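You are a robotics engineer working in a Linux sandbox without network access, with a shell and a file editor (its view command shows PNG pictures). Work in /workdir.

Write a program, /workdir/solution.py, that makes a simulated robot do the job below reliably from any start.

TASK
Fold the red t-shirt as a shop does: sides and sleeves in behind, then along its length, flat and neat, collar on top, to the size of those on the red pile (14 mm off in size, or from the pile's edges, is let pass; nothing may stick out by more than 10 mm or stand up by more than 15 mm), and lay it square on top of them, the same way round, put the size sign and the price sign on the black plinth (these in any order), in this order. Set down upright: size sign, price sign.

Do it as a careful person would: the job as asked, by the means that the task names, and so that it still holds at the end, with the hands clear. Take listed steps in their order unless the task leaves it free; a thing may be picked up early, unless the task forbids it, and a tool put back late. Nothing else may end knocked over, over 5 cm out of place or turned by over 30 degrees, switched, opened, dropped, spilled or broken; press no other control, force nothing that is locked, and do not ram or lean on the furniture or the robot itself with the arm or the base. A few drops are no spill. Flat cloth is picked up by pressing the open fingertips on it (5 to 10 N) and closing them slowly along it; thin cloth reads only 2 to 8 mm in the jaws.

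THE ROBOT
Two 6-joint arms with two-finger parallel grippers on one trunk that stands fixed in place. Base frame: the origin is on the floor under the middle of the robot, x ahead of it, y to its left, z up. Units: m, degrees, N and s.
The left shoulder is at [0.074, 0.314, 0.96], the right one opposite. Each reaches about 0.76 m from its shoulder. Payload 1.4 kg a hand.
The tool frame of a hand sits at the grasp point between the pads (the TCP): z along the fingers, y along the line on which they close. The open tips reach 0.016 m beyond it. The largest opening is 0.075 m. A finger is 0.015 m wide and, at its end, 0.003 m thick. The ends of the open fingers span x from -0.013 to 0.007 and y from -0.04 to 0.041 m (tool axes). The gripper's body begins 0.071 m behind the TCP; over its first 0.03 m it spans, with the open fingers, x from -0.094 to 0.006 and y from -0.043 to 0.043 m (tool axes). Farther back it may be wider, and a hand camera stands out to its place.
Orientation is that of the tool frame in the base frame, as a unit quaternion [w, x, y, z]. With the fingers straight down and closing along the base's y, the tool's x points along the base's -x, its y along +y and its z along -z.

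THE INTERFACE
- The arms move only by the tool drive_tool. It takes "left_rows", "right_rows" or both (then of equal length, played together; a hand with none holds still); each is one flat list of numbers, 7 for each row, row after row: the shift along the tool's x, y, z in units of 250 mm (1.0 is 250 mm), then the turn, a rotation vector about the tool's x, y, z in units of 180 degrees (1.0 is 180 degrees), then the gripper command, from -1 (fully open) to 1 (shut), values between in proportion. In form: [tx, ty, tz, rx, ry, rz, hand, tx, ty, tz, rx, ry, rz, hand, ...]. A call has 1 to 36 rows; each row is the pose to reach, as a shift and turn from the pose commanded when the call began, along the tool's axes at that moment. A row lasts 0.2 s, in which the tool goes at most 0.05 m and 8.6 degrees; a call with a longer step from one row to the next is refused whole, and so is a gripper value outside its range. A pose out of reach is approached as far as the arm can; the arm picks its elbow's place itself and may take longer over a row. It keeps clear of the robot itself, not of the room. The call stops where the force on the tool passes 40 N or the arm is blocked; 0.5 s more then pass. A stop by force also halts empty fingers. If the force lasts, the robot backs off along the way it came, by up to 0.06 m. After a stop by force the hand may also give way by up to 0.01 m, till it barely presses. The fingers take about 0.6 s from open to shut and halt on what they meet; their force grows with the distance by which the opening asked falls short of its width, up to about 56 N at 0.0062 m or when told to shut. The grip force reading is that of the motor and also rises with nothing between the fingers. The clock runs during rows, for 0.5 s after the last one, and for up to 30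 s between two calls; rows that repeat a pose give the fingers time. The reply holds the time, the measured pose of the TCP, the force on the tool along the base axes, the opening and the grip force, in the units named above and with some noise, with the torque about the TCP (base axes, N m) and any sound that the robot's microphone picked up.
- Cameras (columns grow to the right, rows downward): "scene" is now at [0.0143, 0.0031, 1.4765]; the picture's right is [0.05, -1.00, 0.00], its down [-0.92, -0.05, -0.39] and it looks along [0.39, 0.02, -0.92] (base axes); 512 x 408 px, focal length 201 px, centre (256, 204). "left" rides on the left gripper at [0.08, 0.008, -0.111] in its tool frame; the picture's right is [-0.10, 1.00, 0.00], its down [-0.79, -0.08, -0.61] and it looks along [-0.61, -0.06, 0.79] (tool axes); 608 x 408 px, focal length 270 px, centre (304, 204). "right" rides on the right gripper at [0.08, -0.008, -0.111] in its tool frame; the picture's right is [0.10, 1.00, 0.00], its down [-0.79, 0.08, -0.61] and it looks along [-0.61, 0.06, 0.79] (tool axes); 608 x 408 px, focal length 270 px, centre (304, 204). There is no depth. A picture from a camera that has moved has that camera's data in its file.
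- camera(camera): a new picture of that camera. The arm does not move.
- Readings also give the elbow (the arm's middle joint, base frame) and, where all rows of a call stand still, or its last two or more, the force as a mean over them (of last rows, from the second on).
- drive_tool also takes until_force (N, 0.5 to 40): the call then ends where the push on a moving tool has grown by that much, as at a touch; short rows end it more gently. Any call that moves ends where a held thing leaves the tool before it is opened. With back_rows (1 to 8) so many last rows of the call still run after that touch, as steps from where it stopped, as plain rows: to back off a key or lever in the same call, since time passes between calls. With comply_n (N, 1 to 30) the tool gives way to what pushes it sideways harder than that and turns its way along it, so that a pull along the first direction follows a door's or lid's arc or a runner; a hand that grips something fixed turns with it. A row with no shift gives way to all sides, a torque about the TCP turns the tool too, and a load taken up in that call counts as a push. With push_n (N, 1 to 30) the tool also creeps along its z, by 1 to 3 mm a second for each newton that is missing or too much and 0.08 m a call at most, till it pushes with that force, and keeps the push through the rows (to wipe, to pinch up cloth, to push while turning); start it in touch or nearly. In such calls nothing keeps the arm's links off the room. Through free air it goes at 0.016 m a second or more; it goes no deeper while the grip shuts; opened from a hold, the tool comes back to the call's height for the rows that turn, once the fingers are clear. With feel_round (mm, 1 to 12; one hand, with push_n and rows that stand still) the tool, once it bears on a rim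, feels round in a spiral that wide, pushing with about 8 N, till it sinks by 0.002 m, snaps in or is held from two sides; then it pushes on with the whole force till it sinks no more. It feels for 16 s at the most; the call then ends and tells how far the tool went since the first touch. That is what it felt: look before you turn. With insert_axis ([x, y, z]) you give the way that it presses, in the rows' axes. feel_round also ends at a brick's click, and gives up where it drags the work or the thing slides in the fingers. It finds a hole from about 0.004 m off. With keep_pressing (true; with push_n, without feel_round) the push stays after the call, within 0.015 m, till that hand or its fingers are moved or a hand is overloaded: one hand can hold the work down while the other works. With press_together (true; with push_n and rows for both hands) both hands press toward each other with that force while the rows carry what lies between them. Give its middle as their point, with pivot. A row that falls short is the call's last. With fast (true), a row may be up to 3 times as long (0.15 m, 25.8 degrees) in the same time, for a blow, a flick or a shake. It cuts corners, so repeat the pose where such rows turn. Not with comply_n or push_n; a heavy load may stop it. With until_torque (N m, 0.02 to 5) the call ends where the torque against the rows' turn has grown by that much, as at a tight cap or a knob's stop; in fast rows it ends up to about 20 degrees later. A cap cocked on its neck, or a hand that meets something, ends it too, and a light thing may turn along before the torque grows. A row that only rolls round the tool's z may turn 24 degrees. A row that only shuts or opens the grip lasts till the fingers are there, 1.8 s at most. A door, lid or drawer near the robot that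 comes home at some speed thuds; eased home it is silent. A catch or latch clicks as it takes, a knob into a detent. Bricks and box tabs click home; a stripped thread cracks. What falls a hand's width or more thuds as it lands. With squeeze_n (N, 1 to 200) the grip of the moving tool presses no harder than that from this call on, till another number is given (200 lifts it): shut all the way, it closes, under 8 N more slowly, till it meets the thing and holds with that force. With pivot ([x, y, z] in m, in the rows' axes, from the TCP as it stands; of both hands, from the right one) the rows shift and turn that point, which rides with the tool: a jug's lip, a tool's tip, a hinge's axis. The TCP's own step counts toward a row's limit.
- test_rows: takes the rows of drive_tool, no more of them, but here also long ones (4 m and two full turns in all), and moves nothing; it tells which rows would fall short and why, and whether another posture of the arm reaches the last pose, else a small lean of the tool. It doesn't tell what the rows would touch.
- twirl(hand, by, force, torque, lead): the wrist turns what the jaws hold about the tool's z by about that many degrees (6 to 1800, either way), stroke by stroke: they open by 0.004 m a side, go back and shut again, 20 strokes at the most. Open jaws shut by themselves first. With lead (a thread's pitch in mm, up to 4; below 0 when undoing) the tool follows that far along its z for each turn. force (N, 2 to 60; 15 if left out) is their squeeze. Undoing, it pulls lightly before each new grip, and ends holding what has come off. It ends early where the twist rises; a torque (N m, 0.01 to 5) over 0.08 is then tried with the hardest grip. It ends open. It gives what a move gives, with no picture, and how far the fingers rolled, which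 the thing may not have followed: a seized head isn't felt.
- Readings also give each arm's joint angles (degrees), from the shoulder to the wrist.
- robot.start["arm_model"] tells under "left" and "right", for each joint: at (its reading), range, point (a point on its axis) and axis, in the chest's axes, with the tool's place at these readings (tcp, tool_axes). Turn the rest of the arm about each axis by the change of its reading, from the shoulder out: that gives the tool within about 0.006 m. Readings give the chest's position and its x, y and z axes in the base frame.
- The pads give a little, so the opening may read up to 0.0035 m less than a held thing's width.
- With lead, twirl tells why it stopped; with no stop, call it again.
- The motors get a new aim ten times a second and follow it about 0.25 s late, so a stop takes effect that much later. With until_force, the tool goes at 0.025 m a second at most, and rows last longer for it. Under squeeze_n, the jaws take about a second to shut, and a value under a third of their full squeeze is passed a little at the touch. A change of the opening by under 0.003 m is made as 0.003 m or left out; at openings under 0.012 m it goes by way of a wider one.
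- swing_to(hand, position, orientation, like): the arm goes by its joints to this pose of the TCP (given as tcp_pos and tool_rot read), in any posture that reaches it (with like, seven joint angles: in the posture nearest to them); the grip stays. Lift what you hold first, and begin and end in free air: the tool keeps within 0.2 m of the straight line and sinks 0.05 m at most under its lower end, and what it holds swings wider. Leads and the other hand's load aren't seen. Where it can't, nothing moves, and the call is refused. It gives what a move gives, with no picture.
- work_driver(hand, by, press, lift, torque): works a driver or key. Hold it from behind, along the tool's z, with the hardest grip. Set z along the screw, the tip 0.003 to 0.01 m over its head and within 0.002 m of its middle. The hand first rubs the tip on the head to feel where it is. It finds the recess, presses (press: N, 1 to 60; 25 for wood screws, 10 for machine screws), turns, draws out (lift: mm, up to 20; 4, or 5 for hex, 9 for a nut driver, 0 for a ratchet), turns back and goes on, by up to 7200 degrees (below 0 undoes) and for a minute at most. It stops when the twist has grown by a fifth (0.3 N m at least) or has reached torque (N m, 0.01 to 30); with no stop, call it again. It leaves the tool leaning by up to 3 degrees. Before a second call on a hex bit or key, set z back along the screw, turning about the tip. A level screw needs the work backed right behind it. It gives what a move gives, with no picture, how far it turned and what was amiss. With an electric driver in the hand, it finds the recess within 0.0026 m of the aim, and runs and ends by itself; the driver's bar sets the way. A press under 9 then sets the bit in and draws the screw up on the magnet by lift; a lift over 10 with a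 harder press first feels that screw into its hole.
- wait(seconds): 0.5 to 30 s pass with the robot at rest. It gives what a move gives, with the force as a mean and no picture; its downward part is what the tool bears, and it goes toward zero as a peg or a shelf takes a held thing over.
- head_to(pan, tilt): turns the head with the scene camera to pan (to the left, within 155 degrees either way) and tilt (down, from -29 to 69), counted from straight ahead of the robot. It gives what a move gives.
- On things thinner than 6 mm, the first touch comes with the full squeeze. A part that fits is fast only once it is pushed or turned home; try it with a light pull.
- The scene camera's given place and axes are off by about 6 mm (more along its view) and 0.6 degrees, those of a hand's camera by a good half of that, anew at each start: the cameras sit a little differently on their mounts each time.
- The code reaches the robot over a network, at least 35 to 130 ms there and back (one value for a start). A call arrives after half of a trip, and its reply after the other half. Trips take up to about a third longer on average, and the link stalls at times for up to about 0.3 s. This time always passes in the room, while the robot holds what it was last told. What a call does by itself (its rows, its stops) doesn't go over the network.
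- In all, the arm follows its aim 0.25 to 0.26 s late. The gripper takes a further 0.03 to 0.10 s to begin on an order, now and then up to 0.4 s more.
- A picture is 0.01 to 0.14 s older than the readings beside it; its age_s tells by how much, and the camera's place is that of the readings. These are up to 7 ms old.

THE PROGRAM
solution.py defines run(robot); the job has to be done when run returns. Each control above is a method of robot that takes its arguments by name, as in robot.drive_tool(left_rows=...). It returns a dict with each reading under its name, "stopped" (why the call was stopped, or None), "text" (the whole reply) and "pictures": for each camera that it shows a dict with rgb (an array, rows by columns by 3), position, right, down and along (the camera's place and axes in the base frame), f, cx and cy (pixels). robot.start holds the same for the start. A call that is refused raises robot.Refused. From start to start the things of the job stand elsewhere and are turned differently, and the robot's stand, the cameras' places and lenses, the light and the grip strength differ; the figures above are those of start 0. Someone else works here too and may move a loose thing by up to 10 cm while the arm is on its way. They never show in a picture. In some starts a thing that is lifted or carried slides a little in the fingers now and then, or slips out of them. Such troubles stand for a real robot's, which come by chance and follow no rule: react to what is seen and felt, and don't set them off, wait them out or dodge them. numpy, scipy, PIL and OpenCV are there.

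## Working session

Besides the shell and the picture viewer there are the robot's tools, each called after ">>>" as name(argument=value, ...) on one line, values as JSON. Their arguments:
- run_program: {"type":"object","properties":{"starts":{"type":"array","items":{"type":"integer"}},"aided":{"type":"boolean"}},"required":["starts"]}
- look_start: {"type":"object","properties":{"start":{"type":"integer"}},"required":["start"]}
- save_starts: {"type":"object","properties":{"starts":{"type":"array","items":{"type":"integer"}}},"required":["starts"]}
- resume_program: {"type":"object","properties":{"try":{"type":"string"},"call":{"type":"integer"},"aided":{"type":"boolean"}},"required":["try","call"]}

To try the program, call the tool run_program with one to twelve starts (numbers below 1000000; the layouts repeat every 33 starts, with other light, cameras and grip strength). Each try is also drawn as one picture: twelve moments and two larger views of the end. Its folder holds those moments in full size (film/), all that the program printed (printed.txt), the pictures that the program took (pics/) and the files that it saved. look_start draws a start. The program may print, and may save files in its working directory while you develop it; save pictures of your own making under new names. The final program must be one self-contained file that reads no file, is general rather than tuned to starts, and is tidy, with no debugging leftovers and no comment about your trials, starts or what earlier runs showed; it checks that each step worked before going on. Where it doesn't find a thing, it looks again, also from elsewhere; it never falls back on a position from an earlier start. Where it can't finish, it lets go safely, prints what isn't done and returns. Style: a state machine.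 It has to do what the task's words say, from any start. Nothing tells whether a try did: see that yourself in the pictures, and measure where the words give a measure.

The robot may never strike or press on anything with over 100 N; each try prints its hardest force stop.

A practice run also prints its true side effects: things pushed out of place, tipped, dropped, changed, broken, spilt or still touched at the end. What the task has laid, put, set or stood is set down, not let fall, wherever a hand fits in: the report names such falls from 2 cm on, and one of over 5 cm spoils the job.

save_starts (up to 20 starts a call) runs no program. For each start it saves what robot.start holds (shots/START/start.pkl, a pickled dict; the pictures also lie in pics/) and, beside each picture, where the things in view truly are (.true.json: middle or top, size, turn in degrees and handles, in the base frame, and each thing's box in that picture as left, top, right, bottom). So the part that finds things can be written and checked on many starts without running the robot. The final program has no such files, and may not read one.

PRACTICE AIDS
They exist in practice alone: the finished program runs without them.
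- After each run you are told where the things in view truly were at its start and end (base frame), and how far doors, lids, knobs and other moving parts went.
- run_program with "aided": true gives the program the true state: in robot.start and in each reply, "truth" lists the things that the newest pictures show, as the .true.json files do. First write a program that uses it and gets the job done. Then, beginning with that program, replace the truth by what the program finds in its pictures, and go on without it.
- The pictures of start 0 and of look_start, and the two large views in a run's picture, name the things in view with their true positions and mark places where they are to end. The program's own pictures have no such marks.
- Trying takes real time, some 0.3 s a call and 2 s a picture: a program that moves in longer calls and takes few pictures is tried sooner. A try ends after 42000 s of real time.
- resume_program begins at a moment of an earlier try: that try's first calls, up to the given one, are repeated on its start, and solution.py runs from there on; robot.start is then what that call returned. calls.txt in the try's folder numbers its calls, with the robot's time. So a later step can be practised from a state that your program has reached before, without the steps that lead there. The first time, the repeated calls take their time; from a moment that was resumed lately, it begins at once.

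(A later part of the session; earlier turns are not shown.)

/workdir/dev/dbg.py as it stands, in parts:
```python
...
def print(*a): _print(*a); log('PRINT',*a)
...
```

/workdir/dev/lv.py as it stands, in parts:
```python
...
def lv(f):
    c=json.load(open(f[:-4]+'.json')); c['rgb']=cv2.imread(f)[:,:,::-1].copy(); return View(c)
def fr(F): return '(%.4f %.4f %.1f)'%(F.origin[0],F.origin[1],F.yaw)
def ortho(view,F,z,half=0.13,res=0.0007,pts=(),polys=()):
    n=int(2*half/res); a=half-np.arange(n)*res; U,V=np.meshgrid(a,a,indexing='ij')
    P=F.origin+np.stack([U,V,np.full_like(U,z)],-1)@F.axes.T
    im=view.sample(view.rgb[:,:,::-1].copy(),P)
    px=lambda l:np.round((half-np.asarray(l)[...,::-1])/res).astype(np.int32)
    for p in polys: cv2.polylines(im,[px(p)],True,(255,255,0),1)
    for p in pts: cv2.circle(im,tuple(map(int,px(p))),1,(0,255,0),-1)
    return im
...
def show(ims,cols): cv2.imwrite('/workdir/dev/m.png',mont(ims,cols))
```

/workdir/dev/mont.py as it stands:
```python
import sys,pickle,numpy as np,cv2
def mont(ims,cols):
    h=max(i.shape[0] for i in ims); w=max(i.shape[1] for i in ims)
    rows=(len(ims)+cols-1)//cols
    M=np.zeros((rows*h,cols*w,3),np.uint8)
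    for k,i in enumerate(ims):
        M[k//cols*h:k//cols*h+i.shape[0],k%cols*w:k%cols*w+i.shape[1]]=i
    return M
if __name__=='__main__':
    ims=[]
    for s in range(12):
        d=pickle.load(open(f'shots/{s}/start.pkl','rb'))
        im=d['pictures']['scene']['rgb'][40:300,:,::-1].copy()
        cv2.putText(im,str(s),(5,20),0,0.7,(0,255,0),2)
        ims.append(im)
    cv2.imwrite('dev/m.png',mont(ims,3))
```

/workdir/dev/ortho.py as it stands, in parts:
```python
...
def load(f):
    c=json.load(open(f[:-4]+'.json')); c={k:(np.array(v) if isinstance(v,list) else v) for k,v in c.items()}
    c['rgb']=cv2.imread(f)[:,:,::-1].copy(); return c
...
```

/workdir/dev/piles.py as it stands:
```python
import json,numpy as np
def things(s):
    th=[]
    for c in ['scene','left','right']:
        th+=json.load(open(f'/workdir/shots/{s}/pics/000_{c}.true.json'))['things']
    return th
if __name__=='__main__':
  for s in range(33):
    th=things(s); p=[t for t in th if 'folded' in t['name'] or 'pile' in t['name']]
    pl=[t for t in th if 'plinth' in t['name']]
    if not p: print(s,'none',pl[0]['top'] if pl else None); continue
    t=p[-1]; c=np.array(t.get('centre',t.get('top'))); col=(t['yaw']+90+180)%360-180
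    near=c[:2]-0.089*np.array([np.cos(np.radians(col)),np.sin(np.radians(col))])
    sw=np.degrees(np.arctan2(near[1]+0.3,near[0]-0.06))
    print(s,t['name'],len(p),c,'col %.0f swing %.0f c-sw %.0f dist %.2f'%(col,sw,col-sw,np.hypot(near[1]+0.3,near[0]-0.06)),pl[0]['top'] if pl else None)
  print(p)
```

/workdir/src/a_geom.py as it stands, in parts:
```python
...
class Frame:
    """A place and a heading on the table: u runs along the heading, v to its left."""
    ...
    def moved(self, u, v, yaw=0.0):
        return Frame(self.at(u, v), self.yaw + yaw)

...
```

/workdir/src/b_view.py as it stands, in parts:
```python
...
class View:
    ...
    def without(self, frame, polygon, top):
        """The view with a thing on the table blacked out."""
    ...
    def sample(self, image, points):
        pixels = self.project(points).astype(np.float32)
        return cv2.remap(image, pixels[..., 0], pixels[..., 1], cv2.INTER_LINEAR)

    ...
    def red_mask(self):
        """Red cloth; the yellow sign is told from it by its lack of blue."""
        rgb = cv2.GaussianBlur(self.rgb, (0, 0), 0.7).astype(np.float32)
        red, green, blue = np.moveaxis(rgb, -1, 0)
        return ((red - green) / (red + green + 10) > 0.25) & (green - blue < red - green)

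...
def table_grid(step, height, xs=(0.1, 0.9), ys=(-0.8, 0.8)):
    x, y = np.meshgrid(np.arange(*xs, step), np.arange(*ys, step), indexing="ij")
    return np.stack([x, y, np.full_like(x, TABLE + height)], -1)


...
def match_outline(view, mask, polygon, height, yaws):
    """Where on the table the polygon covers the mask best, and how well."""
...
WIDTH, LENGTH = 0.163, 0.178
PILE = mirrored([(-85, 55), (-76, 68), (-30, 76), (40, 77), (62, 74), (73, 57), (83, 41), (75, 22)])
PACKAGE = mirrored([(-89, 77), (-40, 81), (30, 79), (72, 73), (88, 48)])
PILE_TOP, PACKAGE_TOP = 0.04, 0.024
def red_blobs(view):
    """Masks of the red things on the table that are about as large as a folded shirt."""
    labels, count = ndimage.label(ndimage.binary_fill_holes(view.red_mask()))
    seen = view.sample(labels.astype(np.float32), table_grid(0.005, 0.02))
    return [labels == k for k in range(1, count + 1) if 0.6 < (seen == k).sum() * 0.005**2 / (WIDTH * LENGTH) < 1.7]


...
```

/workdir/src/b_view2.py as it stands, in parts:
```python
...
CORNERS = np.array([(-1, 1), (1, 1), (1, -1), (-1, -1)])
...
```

```bash
cd /workdir; cat dev/dbg.py dev/e23.py dev/b.sh dev/g.sh dev/p.sh dev/v.py dev/lv.py dev/lay.py
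```

```text
# ======== development aids
import time, json, os, glob, traceback
np.set_printoptions(precision=4,suppress=True,linewidth=170)
T0=time.time()
LOG=open('log.txt','w',buffering=1)
def log(*a): LOG.write(' '.join(str(x) for x in a)+'\n')
_print=print
def print(*a): _print(*a); log('PRINT',*a)
_play=Arms.play
NC=[0]; TEXT=[]; LT=[0]; TRUTH={}
class Spy:
    def __init__(s,r): s.r=r
    def __getattr__(s,k):
        f=getattr(s.r,k)
        if k in('start','Refused'): return f
        def g(**kw):
            NC[0]+=1; r=f(**kw); LT[0]=r.get('t',LT[0])
            for t in r.get('truth') or []:
                n=t['name']+('' if 'folded' not in t['name'] else 'T' if t['centre'][2]>0.76 else 'B'); TRUTH[n]=t
            if k=='drive_tool': TEXT.append(r['text'])
            return r
        return g
_init=Arms.__init__
def init(self,robot): _init(self,Spy(robot))
Arms.__init__=init
def play(self,rows,**o):
    TEXT.clear(); ok=_play(self,rows,**o); l=self.reading
    extra=[x[:250] for x in '\n'.join(TEXT).split('\n') if x and not x.startswith(('left_','right_','chest','head','t:','left joints','right joints'))]
    for hand,rr in rows.items():
        want=rr[-1][0]; tip,R=self.tip(hand)
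        log(f"  #{NC[0]} t={l['t']} {hand[0]} n={len(rr)} tip={((tip-UP*TABLE)*1000).round(1)} d={((self.read_pose(hand)[0]-want)*1000).round(0)} z={R[:,2].round(2)} F={l[hand+'_force']} w={l[hand+'_gripper_width']*1000:.1f} gf={l[hand+'_finger_force']} wall={time.time()-T0:.0f}",o or '',extra or '','' if ok else 'NOTOK')
    return ok
Arms.play=play
NS=[0]; STATE=['']
def snap(arms,cam,name):
    v=arms.calibration.view(*arms.shot(cam)); keep(v,cam,name); return v
def keep(v,cam,name):
    NS[0]+=1; f='v%02d_%s_%s'%(NS[0],name,cam[0]); cv2.imwrite(f+'.png',v.rgb[:,:,::-1])
    json.dump(dict(position=v.origin.tolist(),right=v.axes[:,0].tolist(),down=v.axes[:,1].tolist(),along=v.axes[:,2].tolist(),f=v.focal,cx=v.centre[0]+.5,cy=v.centre[1]+.5),open(f+'.json','w'))
    log('  pic',f)
Arms.look=lambda self,cam: snap(self,cam,STATE[0])
def fr(F): return '(%.4f %.4f %.1f)'%(F.origin[0],F.origin[1],F.yaw)
def number(): return int(os.getcwd().split('start')[-1])
def counter():
    try: k=int(open('/workdir/dev/counter').read())
    except Exception: k=0
    open('/workdir/dev/counter','w').write(str(k+1)); return k
def profile(view,shirt,name):
    l=shirt.local(view.lift(view.cloth_edges(),0.005)); out=[]
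    for s in (1,-1):
        row=[]
        for u in (0.02,0.07,0.12,0.17,0.22,0.27,0.31):
            m=(np.abs(l[:,0]-u)<0.012)&(l[:,1]*s>0.04)&(l[:,1]*s<0.16)
            row.append(np.median(l[m,1]*s)*1000 if m.sum()>2 else np.nan)
        out.append(row)
    out=np.array(out); f=lambda r:' '.join('%4.0f'%x for x in r)
    log('  PROF %-14s'%name,'L',f(out[0]),'| R',f(out[1]),'| W',f(out.sum(0)))
def overhead(arms,hand,point,dist=0.27):
    best=None
    for yaw in range(-120,121,15):
      for tilt in range(-10,30,5):
        rot=attitude(yaw,tilt); ray=rot@unit(vec(-0.45,0,0.9)); cam=point-ray*dist; pos=cam-rot@HAND_CAMERA
        P=Posture(hand,pos,rot)
        if P.reachable(0.022) and np.all(np.abs(P.joints)<(135,107,163,79,70,108)) and (best is None or ray[2]<best[0]): best=(ray[2],pos+rot@TIP,rot)
    arms.travel(hand,best[1],best[2],FULL_OPEN)
def measure(arms,F,name,hand='right',z=0.0,side=True,dist=0.27):
    overhead(arms,hand,F.at(0,0,z),dist)
    v=snap(arms,hand,name+'top'); l=F.local(v.lift(v.cloth_edges(),z+0.01)); l=l[np.abs(l).max(1)<0.125]
    if len(l)>5: log('MEAS',name,fr(F),'u',np.percentile(l[:,0]*1000,(0.3,99.7)).round(),'v',np.percentile(l[:,1]*1000,(0.3,99.7)).round(),'size',np.diff(np.percentile(l*1000,(0.3,99.7),axis=0),axis=0).round())
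    if side:
        a=bearing(F.origin-arm_base(hand)); t=F.at(0,0,z+0.08)-turn("z",a)[:,0]*0.15; arms.travel(hand,t,lean_to_reach(hand,t,attitude(a,45)),FULL_OPEN); snap(arms,hand,name+'side')
    arms.park(hand)
def truths(tag):
    for n,t in TRUTH.items():
        if n=='red t-shirt': log('  TRUE',tag,'shirt',t['centre'],'top',t['top_z'],'own',t['own_corners'][:2],'neck',t['neck'])
        elif 'folded' in n and tag in('stack','place_signs','end'): log('  TRUE',tag,n[-1],t['centre'],t['yaw'],t['tilt'])
        elif 'sign' in n and tag in('clear_room','place_signs','end'): log('  TRUE',tag,n,t['centre'],t['yaw'],t['tilt'])
def enc(x):
    if isinstance(x,Frame): return dict(F=[*x.origin[:2],x.yaw])
    if isinstance(x,np.ndarray): return dict(A=x.tolist())
    if isinstance(x,dict): return dict(D={k:enc(v) for k,v in x.items()})
    if isinstance(x,(list,tuple)): return [enc(v) for v in x]
    return x.item() if isinstance(x,np.generic) else x
def dec(x):
    if isinstance(x,list): return [dec(v) for v in x]
    if isinstance(x,dict): return Frame(x['F'][:2],x['F'][2]) if 'F' in x else np.array(x['A']) if 'A' in x else {k:dec(v) for k,v in x['D'].items()}
    return x
SAVED=[]; BEFORE={}; STOP=[None]; FIRST=[None]
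class Stop(Exception): pass
def traced(name,f):
    def g(self):
        if FIRST[0]: first=FIRST.pop(); FIRST.append(None); return getattr(self,first)
        STATE[0]=name; a=self.arms
        SAVED.append(dict(t=LT[0],call=NC[0],state=name,job={k:enc(v) for k,v in self.__dict__.items() if k not in('robot','arms')},cal=enc(a.calibration.__dict__),aim=enc(a.aim),opening=a.opening)); json.dump(SAVED,open('states.json','w'))
        log('STATE',name,'call',NC[0],'t',LT[0],'shirt',self.shirt and fr(self.shirt),'pile',self.pile and fr(self.pile))
        if name in BEFORE: BEFORE[name](self)
        if STOP[0]==name: raise Stop()
        try: return f(self)
        except Failed: log(traceback.format_exc(limit=-3)); raise
        finally: truths(name)
    g.__name__=name; return g
_src=open('/workdir/src/g_job.py').read()
import re as _re
for _n in _re.findall(r'def (\w+)\(self\):',_src[_src.index('--- states'):]):
    if not _n.startswith('find_'): setattr(Job,_n,traced(_n,getattr(Job,_n)))
_fs=Job.find_shirt
def _find_shirt(self,*a,**k):
    v=_fs(self,*a,**k); log('  found',fr(self.shirt)); profile(v,self.shirt,STATE[0]); return v
Job.find_shirt=_find_shirt
_fp=Job.find_package
def _find_package(self):
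    want=self.shirt; v=_fp(self); l=self.shirt.local(block_edges(v,self.shirt,PACKAGE,0.024)); log('  package',fr(self.shirt),'want',fr(want),'size',(np.ptp(l,axis=0)*1000).round()); return v
Job.find_package=_find_package
_fsl=find_sleeve
def find_sleeve(view,shirt,sign):
    f=_fsl(view,shirt,sign); log('  sleeve swing %.1f'%(sign*(f.yaw-shirt.yaw))); return f
_ls=Job.locate_sign
def _locate(self,view,name):
    b=_ls(self,view,name); t=TRUTH.get(name); log('  sign',name,fr(b.frame),b.base,t and (((b.frame.origin-t['centre'])[:2]*1000).round(),round(wrap(b.frame.yaw-t['yaw'],180)))); return b
Job.locate_sign=_locate
_ms=move_sign
def move_sign(arms,sign,grip,goal,route):
    log('  MOVE',grip.hand,'heading',grip.heading,'tilt',grip.tilt,fr(sign.frame),'->',fr(goal.frame),len(route)); return _ms(arms,sign,grip,goal,route)
def setup(job): pass
def run(robot):
    job=Job(robot); t=robot.start['t']
    if t>1:
        for f in sorted(glob.glob('/workdir/runs/*_start%d/states.json'%number()),reverse=True):
            s=[s for s in json.load(open(f)) if abs(s['t']-t)<0.06]
            if s: break
        s=s[0]; log('resumed',f,s['state']); job.__dict__.update({k:dec(v) for k,v in s['job'].items()}); job.arms.calibration.__dict__.update(dec(s['cal']))
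        job.arms.aim={h:tuple(p) for h,p in dec(s['aim']).items()}; job.arms.opening=s['opening']; FIRST[0]=s['state']; NC[0]=s['call']+1
    setup(job)
    try: job.run()
    except Stop: pass
    except Exception: log('CRASH',traceback.format_exc()); _print('CRASH')
    log('END t',LT[0])
def setup(job):
    def fin(j):
        if not getattr(j,'judged',0): j.judged=1; measure(j.arms,j.pile,'final',z=0.045,dist=0.3)
    BEFORE['place_signs']=fin
    BEFORE['line_up']=lambda j: measure(j.arms,j.shirt,'pk')
#!/bin/sh
cd /workdir; cat src/[a-x]_*.py dev/dbg.py "$@" > solution.py; python3 -m py_compile solution.py && echo built
#!/bin/bash
# g.sh RUN pattern : grep the logs
for s in $(ls -d /workdir/runs/${1}_start* | sed 's/.*start//' | sort -n); do echo "== $s"; grep -E "$2" /workdir/runs/${1}_start$s/log.txt | cut -c1-${3:-170}; done
#!/bin/bash
# p.sh RUN name cols scale [crop] : picture `name` for all starts of a run
r=$1; n=$2; f=""
for s in $(ls -d /workdir/runs/${r}_start* | sed 's/.*start//' | sort -n); do for g in $(ls runs/${r}_start$s/v*_$n.png 2>/dev/null | tail -1); do f="$f $g${5:+:$5}"; done; done
python3 dev/v.py $3 $4 $f
import sys,cv2,numpy as np,glob
sys.path.insert(0,'/workdir/dev')
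from mont import mont
# usage: v.py cols scale file[:x0,y0,x1,y1] ...
cols=int(sys.argv[1]);sc=float(sys.argv[2]);ims=[]
for a in sys.argv[3:]:
    f,*c=a.split(':')
    for g in sorted(glob.glob(f)):
        im=cv2.imread(g)
        if c:
            x0,y0,x1,y1=map(int,c[0].split(','));im=im[y0:y1,x0:x1]
        s=float(c[1]) if len(c)>1 else sc
        im=cv2.resize(im,None,fx=s,fy=s,interpolation=cv2.INTER_CUBIC if s>1 else cv2.INTER_AREA)
        cv2.putText(im,(g.split('/')[1].split('start')[-1]+' ' if g.startswith('runs') else '')+g.split('/')[-1][:-4],(3,14),0,0.5,(0,255,0),1)
        ims.append(im)
cv2.imwrite('/workdir/dev/m.png',mont(ims,cols))
import json,glob,os,sys
src=''.join(open(f).read() for f in sorted(glob.glob('/workdir/src/[a-x]_*.py')))
exec(src)
np.set_printoptions(precision=4,suppress=True,linewidth=170)
def lv(f):
    c=json.load(open(f[:-4]+'.json')); c['rgb']=cv2.imread(f)[:,:,::-1].copy(); return View(c)
def fr(F): return '(%.4f %.4f %.1f)'%(F.origin[0],F.origin[1],F.yaw)
def ortho(view,F,z,half=0.13,res=0.0007,pts=(),polys=()):
    n=int(2*half/res); a=half-np.arange(n)*res; U,V=np.meshgrid(a,a,indexing='ij')
    P=F.origin+np.stack([U,V,np.full_like(U,z)],-1)@F.axes.T
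    im=view.sample(view.rgb[:,:,::-1].copy(),P)
    px=lambda l:np.round((half-np.asarray(l)[...,::-1])/res).astype(np.int32)
    for p in polys: cv2.polylines(im,[px(p)],True,(255,255,0),1)
    for p in pts: cv2.circle(im,tuple(map(int,px(p))),1,(0,255,0),-1)
    return im
sys.path.insert(0,'/workdir/dev')
from mont import mont
def show(ims,cols): cv2.imwrite('/workdir/dev/m.png',mont(ims,cols))
exec(open('/workdir/dev/lv.py').read())
from piles import things
def lay(k):
    th=things(k%33); d={}
    t=[t for t in th if t['name']=='red t-shirt'][0]; c=np.array(t['own_corners']); h=(c[0]+c[1])/2
    d['shirt']=Frame(h[:2]+(0.01,0),bearing(np.array(t['neck'])[:2]-h[:2]))
    p=([t for t in th if 'folded' in t['name'] or 'pile' in t['name']] or [dict(centre=[0.55,-0.5,0],yaw=-90)])[-1]; c=np.array(p.get('centre',p.get('top')))
    d['pile']=Frame(c[:2]+(0.01,0),wrap(p['yaw']+90))
    pl=[t for t in th if 'plinth' in t['name']][0]; d['plinth']=Frame(np.array(pl['top'][:2])+(0.01,0),0); d['edge']=pl['top'][0]-0.09+0.01
    d['signs']={}
    for n in SIGN_NAMES:
        s=[t for t in th if n in t['name']]
        if s: d['signs'][n]=Frame(np.array(s[0].get('centre',s[0].get('top'))[:2])+(0.01,0),s[0]['yaw'])
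    return d
if __name__=='__main__':
  for k in range(33):
    try: d=lay(k)
    except Exception as e: print(k,e); continue
    f=lambda F:'(%.2f %.2f %3.0f)'%(F.origin[0],F.origin[1],F.yaw)
    left=d['pile'].world(CORNERS*(0.089,0.0815))[:,1].max()
    print('%2d edge %.3f'%(k,d['edge']),'shirt',f(d['shirt']),'pile',f(d['pile']),'left %.2f'%left,'plinth %.2f'%(d['plinth'].origin[1]+0.092),*[f(s) for s in d['signs'].values()])
```

```bash
cd /workdir; python3 dev/lay.py; ls runs/046_start2021 | head -60; cat dev/fake.py; dev/p.sh 046 line_up_s 4 0.9
```

```text
 0 edge 0.335 shirt (0.40 0.03   1) pile (0.58 -0.28 -18) left -0.18 plinth -0.25 (0.41 0.26 -17) (0.54 0.43 -111)
 1 edge 0.235 shirt (0.32 -0.04  -6) pile (0.49 -0.43  -7) left -0.33 plinth -0.35 (0.41 0.32 -104) (0.48 0.22 -118)
 2 edge 0.185 shirt (0.30 0.01   5) pile (0.53 -0.34  -9) left -0.24 plinth -0.25 (0.26 0.46 -86) (0.27 0.31 153)
 3 edge 0.235 shirt (0.28 0.03  -2) pile (0.58 -0.35   2) left -0.26 plinth -0.30 (0.31 0.26  51) (0.42 0.35  16)
 4 edge 0.285 shirt (0.38 0.00   4) pile (0.59 -0.28   7) left -0.18 plinth -0.25 (0.43 0.24 159) (0.65 0.32 -140)
 5 edge 0.285 shirt (0.34 -0.01   7) pile (0.59 -0.30  -3) left -0.22 plinth -0.25 (0.48 0.46 -97) (0.38 0.26 -153)
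 6 edge 0.235 shirt (0.28 -0.08  -6) pile (0.59 -0.40   6) left -0.31 plinth -0.35 (0.35 0.14 160) (0.40 0.23 163)
 7 edge 0.285 shirt (0.37 -0.02  -3) pile (0.56 -0.50   0) left -0.42 plinth -0.35 (0.38 0.26  30) (0.42 0.14  33)
 8 edge 0.335 shirt (0.37 -0.05  -3) pile (0.58 -0.53 -20) left -0.42 plinth -0.35 (0.45 0.27 -99) (0.49 0.12 170)
 9 edge 0.285 shirt (0.31 -0.07   2) pile (0.57 -0.38  14) left -0.28 plinth -0.35 (0.40 0.12 -124) (0.59 0.33 -101)
10 edge 0.235 shirt (0.29 0.02   0) pile (0.57 -0.40 -24) left -0.29 plinth -0.35 (0.39 0.39 164) (0.60 0.20 -84)
11 edge 0.285 shirt (0.37 0.04  15) pile (0.58 -0.27   1) left -0.19 plinth -0.20 (0.48 0.39  73) (0.55 0.45 165)
12 edge 0.235 shirt (0.31 0.03  15) pile (0.47 -0.31   5) left -0.22 plinth -0.20 (0.33 0.36 -120) (0.46 0.44 -40)
13 edge 0.335 shirt (0.40 -0.06   9) pile (0.56 -0.50   0) left -0.42 plinth -0.30 (0.38 0.25 -173) (0.45 0.17 -61)
14 edge 0.285 shirt (0.35 -0.07  -2) pile (0.56 -0.50   0) left -0.42 plinth -0.35 (0.35 0.18  16) (0.56 0.22 -72)
15 edge 0.235 shirt (0.29 0.00   5) pile (0.47 -0.41  -8) left -0.32 plinth -0.25 (0.40 0.22 -12) (0.32 0.26  66)
16 edge 0.335 shirt (0.35 0.00   1) pile (0.56 -0.50   0) left -0.42 plinth -0.25 (0.45 0.21 163) (0.42 0.39 -156)
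17 edge 0.235 shirt (0.32 -0.04   9) pile (0.60 -0.34  -5) left -0.25 plinth -0.30 (0.38 0.31  51) (0.48 0.33 165)
18 edge 0.285 shirt (0.34 -0.08  -4) pile (0.56 -0.50   0) left -0.42 plinth -0.35 (0.38 0.21   1) (0.38 0.29 145)
19 edge 0.335 shirt (0.42 -0.11   4) pile (0.57 -0.46  31) left -0.34 plinth -0.35 (0.41 0.20 -114) (0.49 0.34 150)
20 edge 0.335 shirt (0.37 -0.03  -3) pile (0.56 -0.50   0) left -0.42 plinth -0.40 (0.43 0.21 -69) (0.52 0.13 -42)
21 edge 0.285 shirt (0.38 -0.05   7) pile (0.56 -0.50   0) left -0.42 plinth -0.30 (0.40 0.35 -58) (0.35 0.27 123)
22 edge 0.185 shirt (0.31 -0.06  13) pile (0.41 -0.48  -5) left -0.39 plinth -0.30 (0.26 0.28 -47) (0.42 0.27 -65)
23 edge 0.185 shirt (0.29 -0.11   3) pile (0.56 -0.50   0) left -0.42 plinth -0.35 (0.35 0.40 -74) (0.28 0.27 -132)
24 edge 0.285 shirt (0.38 -0.05   7) pile (0.56 -0.50   0) left -0.42 plinth -0.30 (0.41 0.30  91) (0.45 0.37   8)
25 edge 0.235 shirt (0.30 -0.07   0) pile (0.50 -0.39  27) left -0.28 plinth -0.35 (0.37 0.12 -39) (0.60 0.22  30)
26 edge 0.185 shirt (0.27 -0.06  -8) pile (0.45 -0.47 -36) left -0.35 plinth -0.40 (0.39 0.16 -49) (0.57 0.15 113)
27 edge 0.235 shirt (0.26 0.09   2) pile (0.53 -0.28 -19) left -0.18 plinth -0.20 (0.39 0.38 -127) (0.46 0.37 -50)
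28 edge 0.285 shirt (0.32 -0.09   7) pile (0.60 -0.45  -5) left -0.36 plinth -0.35 (0.34 0.23 -93) (0.49 0.28   0)
29 edge 0.185 shirt (0.26 0.01   2) pile (0.47 -0.44 -24) left -0.33 plinth -0.30 (0.28 0.31   3) (0.40 0.28  78)
30 edge 0.285 shirt (0.30 0.04  -2) pile (0.56 -0.50   0) left -0.42 plinth -0.25 (0.48 0.29  -9) (0.58 0.39  51)
31 edge 0.285 shirt (0.34 0.04  -3) pile (0.53 -0.31  -9) left -0.21 plinth -0.25 (0.41 0.47 -28) (0.54 0.28  75)
32 edge 0.235 shirt (0.35 0.12 -10) pile (0.51 -0.22  10) left -0.13 plinth -0.20 (0.33 0.37 116) (0.51 0.47 -26)
calls.txt
film
film.png
log.txt
pics
printed.txt
solution.py
states.json
v01_survey_s.json
v01_survey_s.png
v02_survey_s.json
v02_survey_s.png
v03_survey_s.json
v03_survey_s.png
v04_survey_s.json
v04_survey_s.png
v05_survey_s.json
v05_survey_s.png
v06_clear_room_s.json
v06_clear_room_s.png
v07_clear_room_s.json
v07_clear_room_s.png
v08_clear_room_l.json
v08_clear_room_l.png
v09_clear_room_s.json
v09_clear_room_s.png
v10_clear_room_s.json
v10_clear_room_s.png
v11_clear_room_l.json
v11_clear_room_l.png
v12_clear_room_s.json
v12_clear_room_s.png
v13_clear_room_s.json
v13_clear_room_s.png
v14_centre_shirt_s.json
v14_centre_shirt_s.png
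v15_centre_shirt_s.json
v15_centre_shirt_s.png
v16_fold_hem_corner_s.json
v16_fold_hem_corner_s.png
v17_fold_side_s.json
v17_fold_side_s.png
v18_fold_hem_corner_s.json
v18_fold_hem_corner_s.png
v19_fold_side_s.json
v19_fold_side_s.png
v20_turn_round_s.json
v20_turn_round_s.png
v21_fold_length_s.json
v21_fold_length_s.png
v22_pktop_r.json
v22_pktop_r.png
v23_pkside_r.json
v23_pkside_r.png
v24_line_up_s.json
v24_line_up_s.png
v25_line_up_s.json
v25_line_up_s.png
v26_line_up_s.json
v26_line_up_s.png
"""dry run of solution.py against a kinematic stand-in (checks script errors, reach and row limits only)"""
import os,sys,pickle,shutil
sys.path.insert(0,'/workdir/dev')
import lay as LAY
k=int(sys.argv[1]); d='/tmp/fake_start%d'%k; shutil.rmtree(d,ignore_errors=True); os.makedirs(d); os.chdir(d)
exec(open('/workdir/solution.py').read())
D=LAY.lay(k); cv=lambda f:Frame(f.origin,f.yaw); SG={n:sign_block(cv(f)) for n,f in D['signs'].items()}; W=[0.003]
class Fake:
    class Refused(Exception): pass
    def __init__(s):
        s.start=pickle.load(open('/workdir/shots/%d/start.pkl'%(k%33),'rb')); s.t=0; s.cmd={}; s.pose={}; s.w={h:0.075 for h in HANDS}
        for h in HANDS:
            w,x,y,z=s.start[h+'_tool_rot']; s.pose[h]=(np.array(s.start[h+'_tcp_pos']),Rotation.from_quat([x,y,z,w]).as_matrix())
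    def r(s):
        o=dict(t=round(s.t,1),stopped=None,text='',pictures={})
        for h in HANDS:
            x,y,z,w=Rotation.from_matrix(s.pose[h][1]).as_quat()
            o.update({h+'_tcp_pos':s.pose[h][0].tolist(),h+'_tool_rot':[w,x,y,z],h+'_force':[0,0,0],h+'_gripper_width':s.w[h],h+'_finger_force':0})
        return o
    def wait(s,seconds): s.t+=seconds; return s.r()
    def head_to(s,**k): return s.r()
    def camera(s,camera): o=s.r(); o['pictures'][camera]=s.start['pictures'][camera]; return o
    def drive_tool(s,**kw):
        n=set()
        for h in HANDS:
            if h+'_rows' in kw:
                rows=np.array(kw[h+'_rows']).reshape(-1,7); n.add(len(rows)); p0,R0=s.cmd.get(h,s.pose[h]); p,R=p0,R0; assert len(rows)<=36
                for r in rows:
                    p2,R2=p0+R0@r[:3]*0.25,R0@exp_turn(r[3:6]*np.pi)
                    m=3 if kw.get('fast') else 1; assert np.linalg.norm(p2-p)<=0.05*m and np.degrees(np.linalg.norm(log_turn(R.T@R2)))<=8.6*m,'row too long'
                    P=Posture(h,p2,R2)
                    if P.slack<0.003 or np.any(np.abs(P.joints)>(145,116,172,88,80,117)): log('UNREACHABLE',STATE[0],h,p2,P.joints.round(0),P.slack)
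                    p,R=p2,R2
                s.cmd[h]=s.pose[h]=(p,R); s.w[h]=max((1-rows[-1,6])/2*0.075,W[0])
        for h in HANDS:
            p,R=s.pose[h]; z=J[0].arms.tip(h,(p,R))[0][2] if J else 9; s.pose[h]=(p+UP*max(0,TABLE-z),R)
        assert len(n)==1; s.t+=0.5+0.2*n.pop(); return s.r()
J=[]
def survey(self):
    J.append(self); self.park(); self.shirt=cv(D['shirt']); self.pile=cv(D['pile']); self.plinth=cv(D['plinth']); self.edge=D['edge']+0.003
    self.table=np.array([(self.edge,0.55),(0.9,0.55),(0.9,-0.7),(self.edge,-0.7)]); self.choose_spot(); log('spot',fr(self.spot)); return self.clear_room
Job.survey=survey
Arms.look=lambda s,c:None
Job.find_shirt=Job.find_package=Job.find_pile=lambda *a,**k:None
Job.locate_sign=lambda s,v,n:SG[n]
find_plinth=lambda *a:cv(D['plinth'])
find_sleeve=lambda v,shirt,s:shirt.moved(*SHOULDER*(1,s),s*15).moved(*-SHOULDER*(1,s))
shoulder_corner=lambda v,strip,s:strip.at(0.33,0.064*s)
def block_edges(view,frame,polygon,top):
    a=np.linspace(0,1,30)[:,None,None]; return frame.world((polygon+(np.roll(polygon,-1,0)-polygon)*a).reshape(-1,2))
_m=move_sign
def move_sign(arms,sign,grip,goal,route):
    W[0]=grip.span; _m(arms,sign,grip,goal,route); W[0]=0.003
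    SG[min(SG,key=lambda n:SG[n].frame.distance(sign.frame))]=goal
if os.path.exists('/workdir/dev/fake2.py'): exec(open('/workdir/dev/fake2.py').read())
def setup(job): pass
run(Fake()); LOG.close()
L=open('log.txt').read().split('\n'); _print(k,'\n'.join([x[:170] for x in L if x.startswith(('UNREACH',))][:2]+[x[:170] for x in L if x.startswith(('  MOVE','END'))][-int(sys.argv[2]):]))
if any('CRASH' in x for x in L): _print('\n'.join(L[-12:]))
```

View /workdir/dev/m.png

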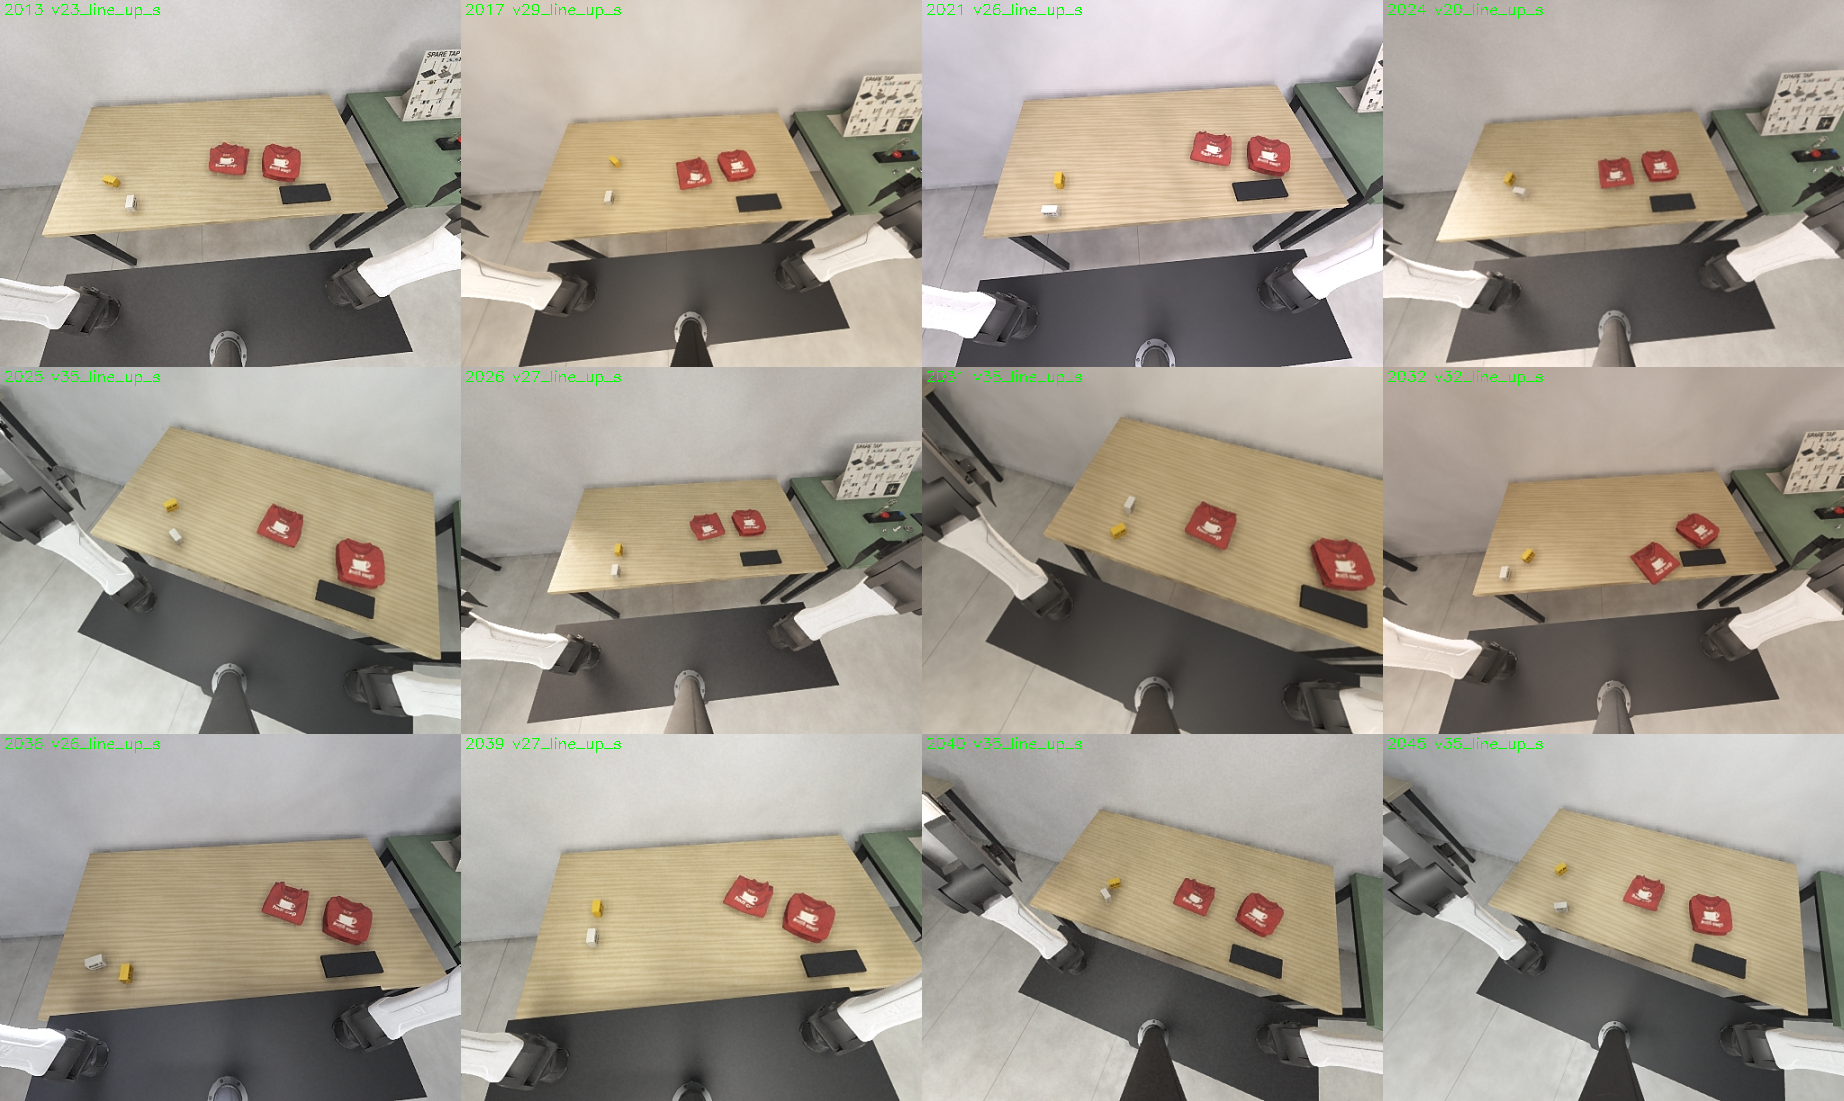

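```bash
cd /workdir; cat > dev/h23.py <<'E'
exec(open('/workdir/dev/lv.py').read())
import re
for d in sorted(glob.glob('runs/046_start*')):
    S=[s for s in json.load(open(d+'/states.json')) if s['state']=='line_up']
    if not S: continue
    j=S[0]['job']; sh=Frame(j['shirt']['F'][:2],j['shirt']['F'][2]); pl=Frame(j['pile']['F'][:2],j['pile']['F'][2])
    f=sorted(glob.glob(d+'/v*_line_up_s.png'))[0]; v=lv(f).without(pl,PILE*1.05,PILE_TOP)
    labels,count=ndimage.label(ndimage.binary_fill_holes(v.red_mask()))
    seen=v.sample(labels.astype(np.float32),table_grid(0.005,0.02))
    ar=[round((seen==k).sum()*0.005**2/(WIDTH*LENGTH),2) for k in range(1,count+1)]
    sc=[match_outline(v,b,PACKAGE*1.05,0.012,sh.yaw+np.arange(-42,43,3)) for b in red_blobs(v)]
    print(d[-4:],fr(sh),fr(pl),[a for a in ar if a>.1],[(round(s,2),fr(F)) for s,F in sc])
E
python3 dev/h23.py; grep -h "TRUE.* [TB] " runs/046_start*/log.txt | head -5; grep -l "" runs/*/printed.txt | wc -l
```

```text
2013 (0.5110 0.0167 -0.3) (0.5658 -0.2757 -13.9) [np.float64(0.77)] [(np.float32(0.76), '(0.5355 0.0150 -3.3)')]
2017 (0.5119 0.0103 -6.6) (0.5704 -0.2705 9.3) [np.float64(0.74)] [(np.float32(0.74), '(0.5155 0.0100 -3.6)')]
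2021 (0.5123 -0.0090 -7.0) (0.5515 -0.5273 -19.0) [np.float64(0.77)] [(np.float32(0.77), '(0.5205 -0.0101 -10.0)')]
2024 (0.5111 0.0015 -2.2) (0.5672 -0.2774 3.7) [np.float64(0.76)] [(np.float32(0.76), '(0.5155 0.0050 3.8)')]
2025 (0.5116 -0.0111 -6.0) (0.4508 -0.3183 7.6) [np.float64(0.74)] [(np.float32(0.74), '(0.5105 -0.0100 3.0)')]
2026 (0.5121 -0.0068 -6.5) (0.6289 -0.3899 3.6) [np.float64(0.81)] [(np.float32(0.81), '(0.5305 -0.0200 -3.5)')]
2031 (0.5117 -0.0102 -6.0) (0.5122 -0.4474 18.6) [np.float64(0.74)] [(np.float32(0.74), '(0.5105 -0.0050 -3.0)')]
2032 (0.5121 -0.0070 -6.4) (0.5494 -0.4650 33.9) [np.float64(0.78)] [(np.float32(0.78), '(0.5155 -0.0050 -3.4)')]
2036 (0.5114 -0.0134 -4.6) (0.4452 -0.4731 -28.1) [np.float64(0.77)] [(np.float32(0.78), '(0.5155 -0.0151 -10.6)')]
2039 (0.5120 -0.0174 -7.7) (0.4400 -0.4624 -32.6) [np.float64(0.75)] [(np.float32(0.76), '(0.5155 -0.0151 -10.7)')]
2040 (0.5117 -0.0018 -6.5) (0.5186 -0.2792 -17.3) [np.float64(0.74)] [(np.float32(0.73), '(0.5155 -0.0000 -3.5)')]
2045 (0.5115 0.0422 -5.3) (0.5017 -0.2357 12.0) [np.float64(0.69)] [(np.float32(0.7), '(0.5205 0.0499 -11.3)')]
  TRUE stack T [0.569, -0.345, 0.77] -91.0 0
  TRUE stack B [0.564, -0.31, 0.75] -100.0 0
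  TRUE place_signs T [0.569, -0.345, 0.77] -91.0 0
  TRUE place_signs B [0.564, -0.31, 0.75] -100.0 0
  TRUE place_signs T [0.569, -0.345, 0.77] -91.0 0
18
```

```bash
cd /workdir; dev/p.sh 046 pktop_r 4 0.8; cat dev/piles.py; ls shots | wc -l
```

```text
import json,numpy as np
def things(s):
    th=[]
    for c in ['scene','left','right']:
        th+=json.load(open(f'/workdir/shots/{s}/pics/000_{c}.true.json'))['things']
    return th
if __name__=='__main__':
  for s in range(33):
    th=things(s); p=[t for t in th if 'folded' in t['name'] or 'pile' in t['name']]
    pl=[t for t in th if 'plinth' in t['name']]
    if not p: print(s,'none',pl[0]['top'] if pl else None); continue
    t=p[-1]; c=np.array(t.get('centre',t.get('top'))); col=(t['yaw']+90+180)%360-180
    near=c[:2]-0.089*np.array([np.cos(np.radians(col)),np.sin(np.radians(col))])
    sw=np.degrees(np.arctan2(near[1]+0.3,near[0]-0.06))
    print(s,t['name'],len(p),c,'col %.0f swing %.0f c-sw %.0f dist %.2f'%(col,sw,col-sw,np.hypot(near[1]+0.3,near[0]-0.06)),pl[0]['top'] if pl else None)
  print(p)
33
```

View /workdir/dev/m.png

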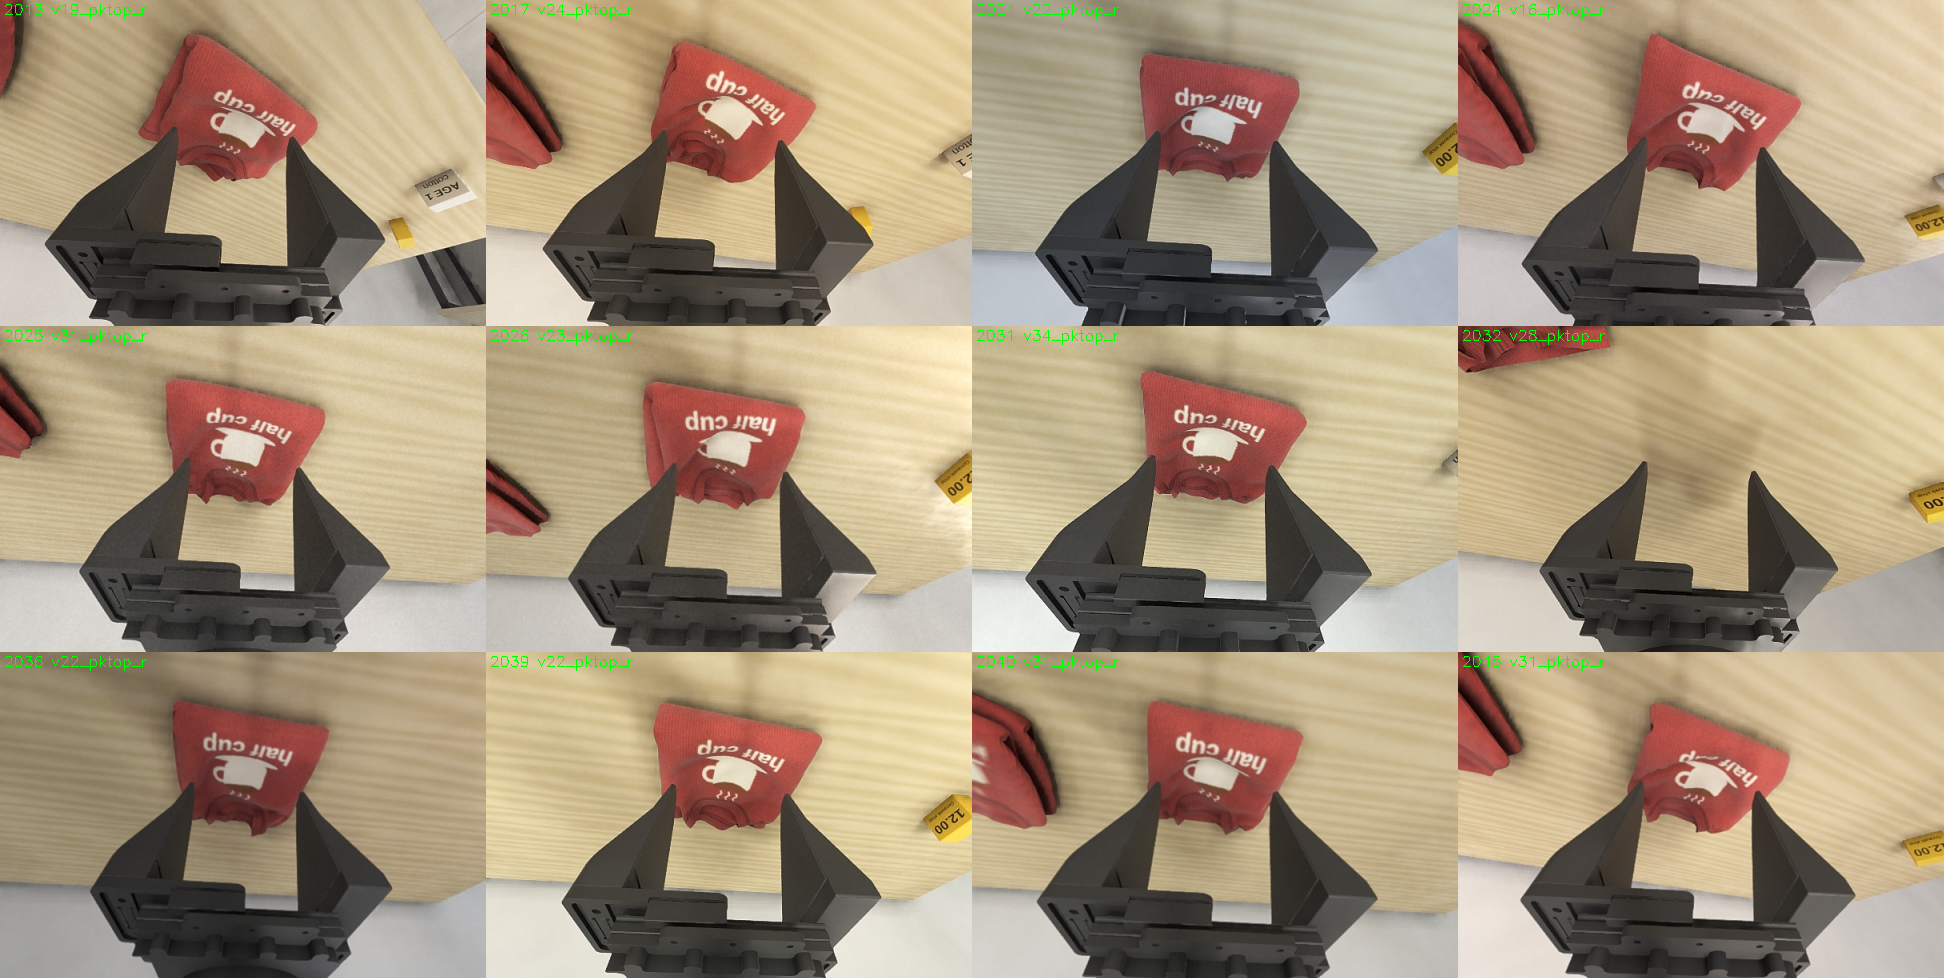

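```bash
cd /workdir; cat > dev/h24.py <<'E'
exec(open('/workdir/dev/lv.py').read())
ims=[]
for d in sorted(glob.glob('runs/046_start*')):
    S=[s for s in json.load(open(d+'/states.json')) if s['state']=='line_up']
    j=S[0]['job']; sh=Frame(j['shirt']['F'][:2],j['shirt']['F'][2]); pl=Frame(j['pile']['F'][:2],j['pile']['F'][2])
    f=sorted(glob.glob(d+'/v*_line_up_s.png'))[0]; v=lv(f)
    box=CORNERS*(0.089,0.0815)
    a=ortho(v,sh.moved(0.01,0),0.012,res=0.001,polys=[box]); cv2.putText(a,d[-4:],(3,14),0,0.5,(0,255,0),1); ims.append(a)
    f=sorted(glob.glob(d+'/v*_pktop_r.png'))[0]; ims.append(ortho(lv(f),sh.moved(0.01,0),0.012,res=0.001,polys=[box]))
show(ims,6)
E
python3 dev/h24.py; python3 - <<'E'
import json
t=json.load(open('/workdir/shots/0/pics/000_scene.true.json'))
for x in t['things']: print({k:v for k,v in x.items() if k!='box'})
print({k:v for k,v in t.items() if k!='things'})
E
```

```text
{'name': 'red t-shirt', 'centre': [0.572, 0.029, 0.742], 'corners': [[0.392, -0.109, 0.742], [0.663, -0.179, 0.743], [0.655, 0.24, 0.743], [0.387, 0.16, 0.745]], 'top_z': 0.749, 'own_corners': [[0.392, -0.109, 0.742], [0.387, 0.16, 0.745], [0.655, 0.24, 0.743], [0.663, -0.179, 0.743]], 'lies_open': 1.0, 'neck': [0.732, 0.032, 0.742]}
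{'name': 'size sign', 'centre': [0.403, 0.256, 0.761], 'size': [0.052, 0.026, 0.042], 'yaw': -17.0, 'tilt': 0, 'foot_top_z': [0.74, 0.782]}
{'name': 'black plinth', 'top': [0.415, -0.34, 0.755], 'size': [0.184, 0.07], 'yaw': -90.0}
{'name': 'price sign', 'centre': [0.531, 0.432, 0.761], 'size': [0.052, 0.026, 0.042], 'yaw': -111.0, 'tilt': 0, 'foot_top_z': [0.74, 0.782]}
{'name': 'folded red t-shirt', 'centre': [0.573, -0.278, 0.77], 'size': [0.163, 0.178, 0.02], 'yaw': -105.0, 'tilt': 0, 'foot_top_z': [0.76, 0.78]}
{'name': 'folded red t-shirt', 'centre': [0.57, -0.282, 0.75], 'size': [0.163, 0.178, 0.02], 'yaw': -108.0, 'tilt': 0, 'foot_top_z': [0.738, 0.762]}
{'time_s': 0.0}
```

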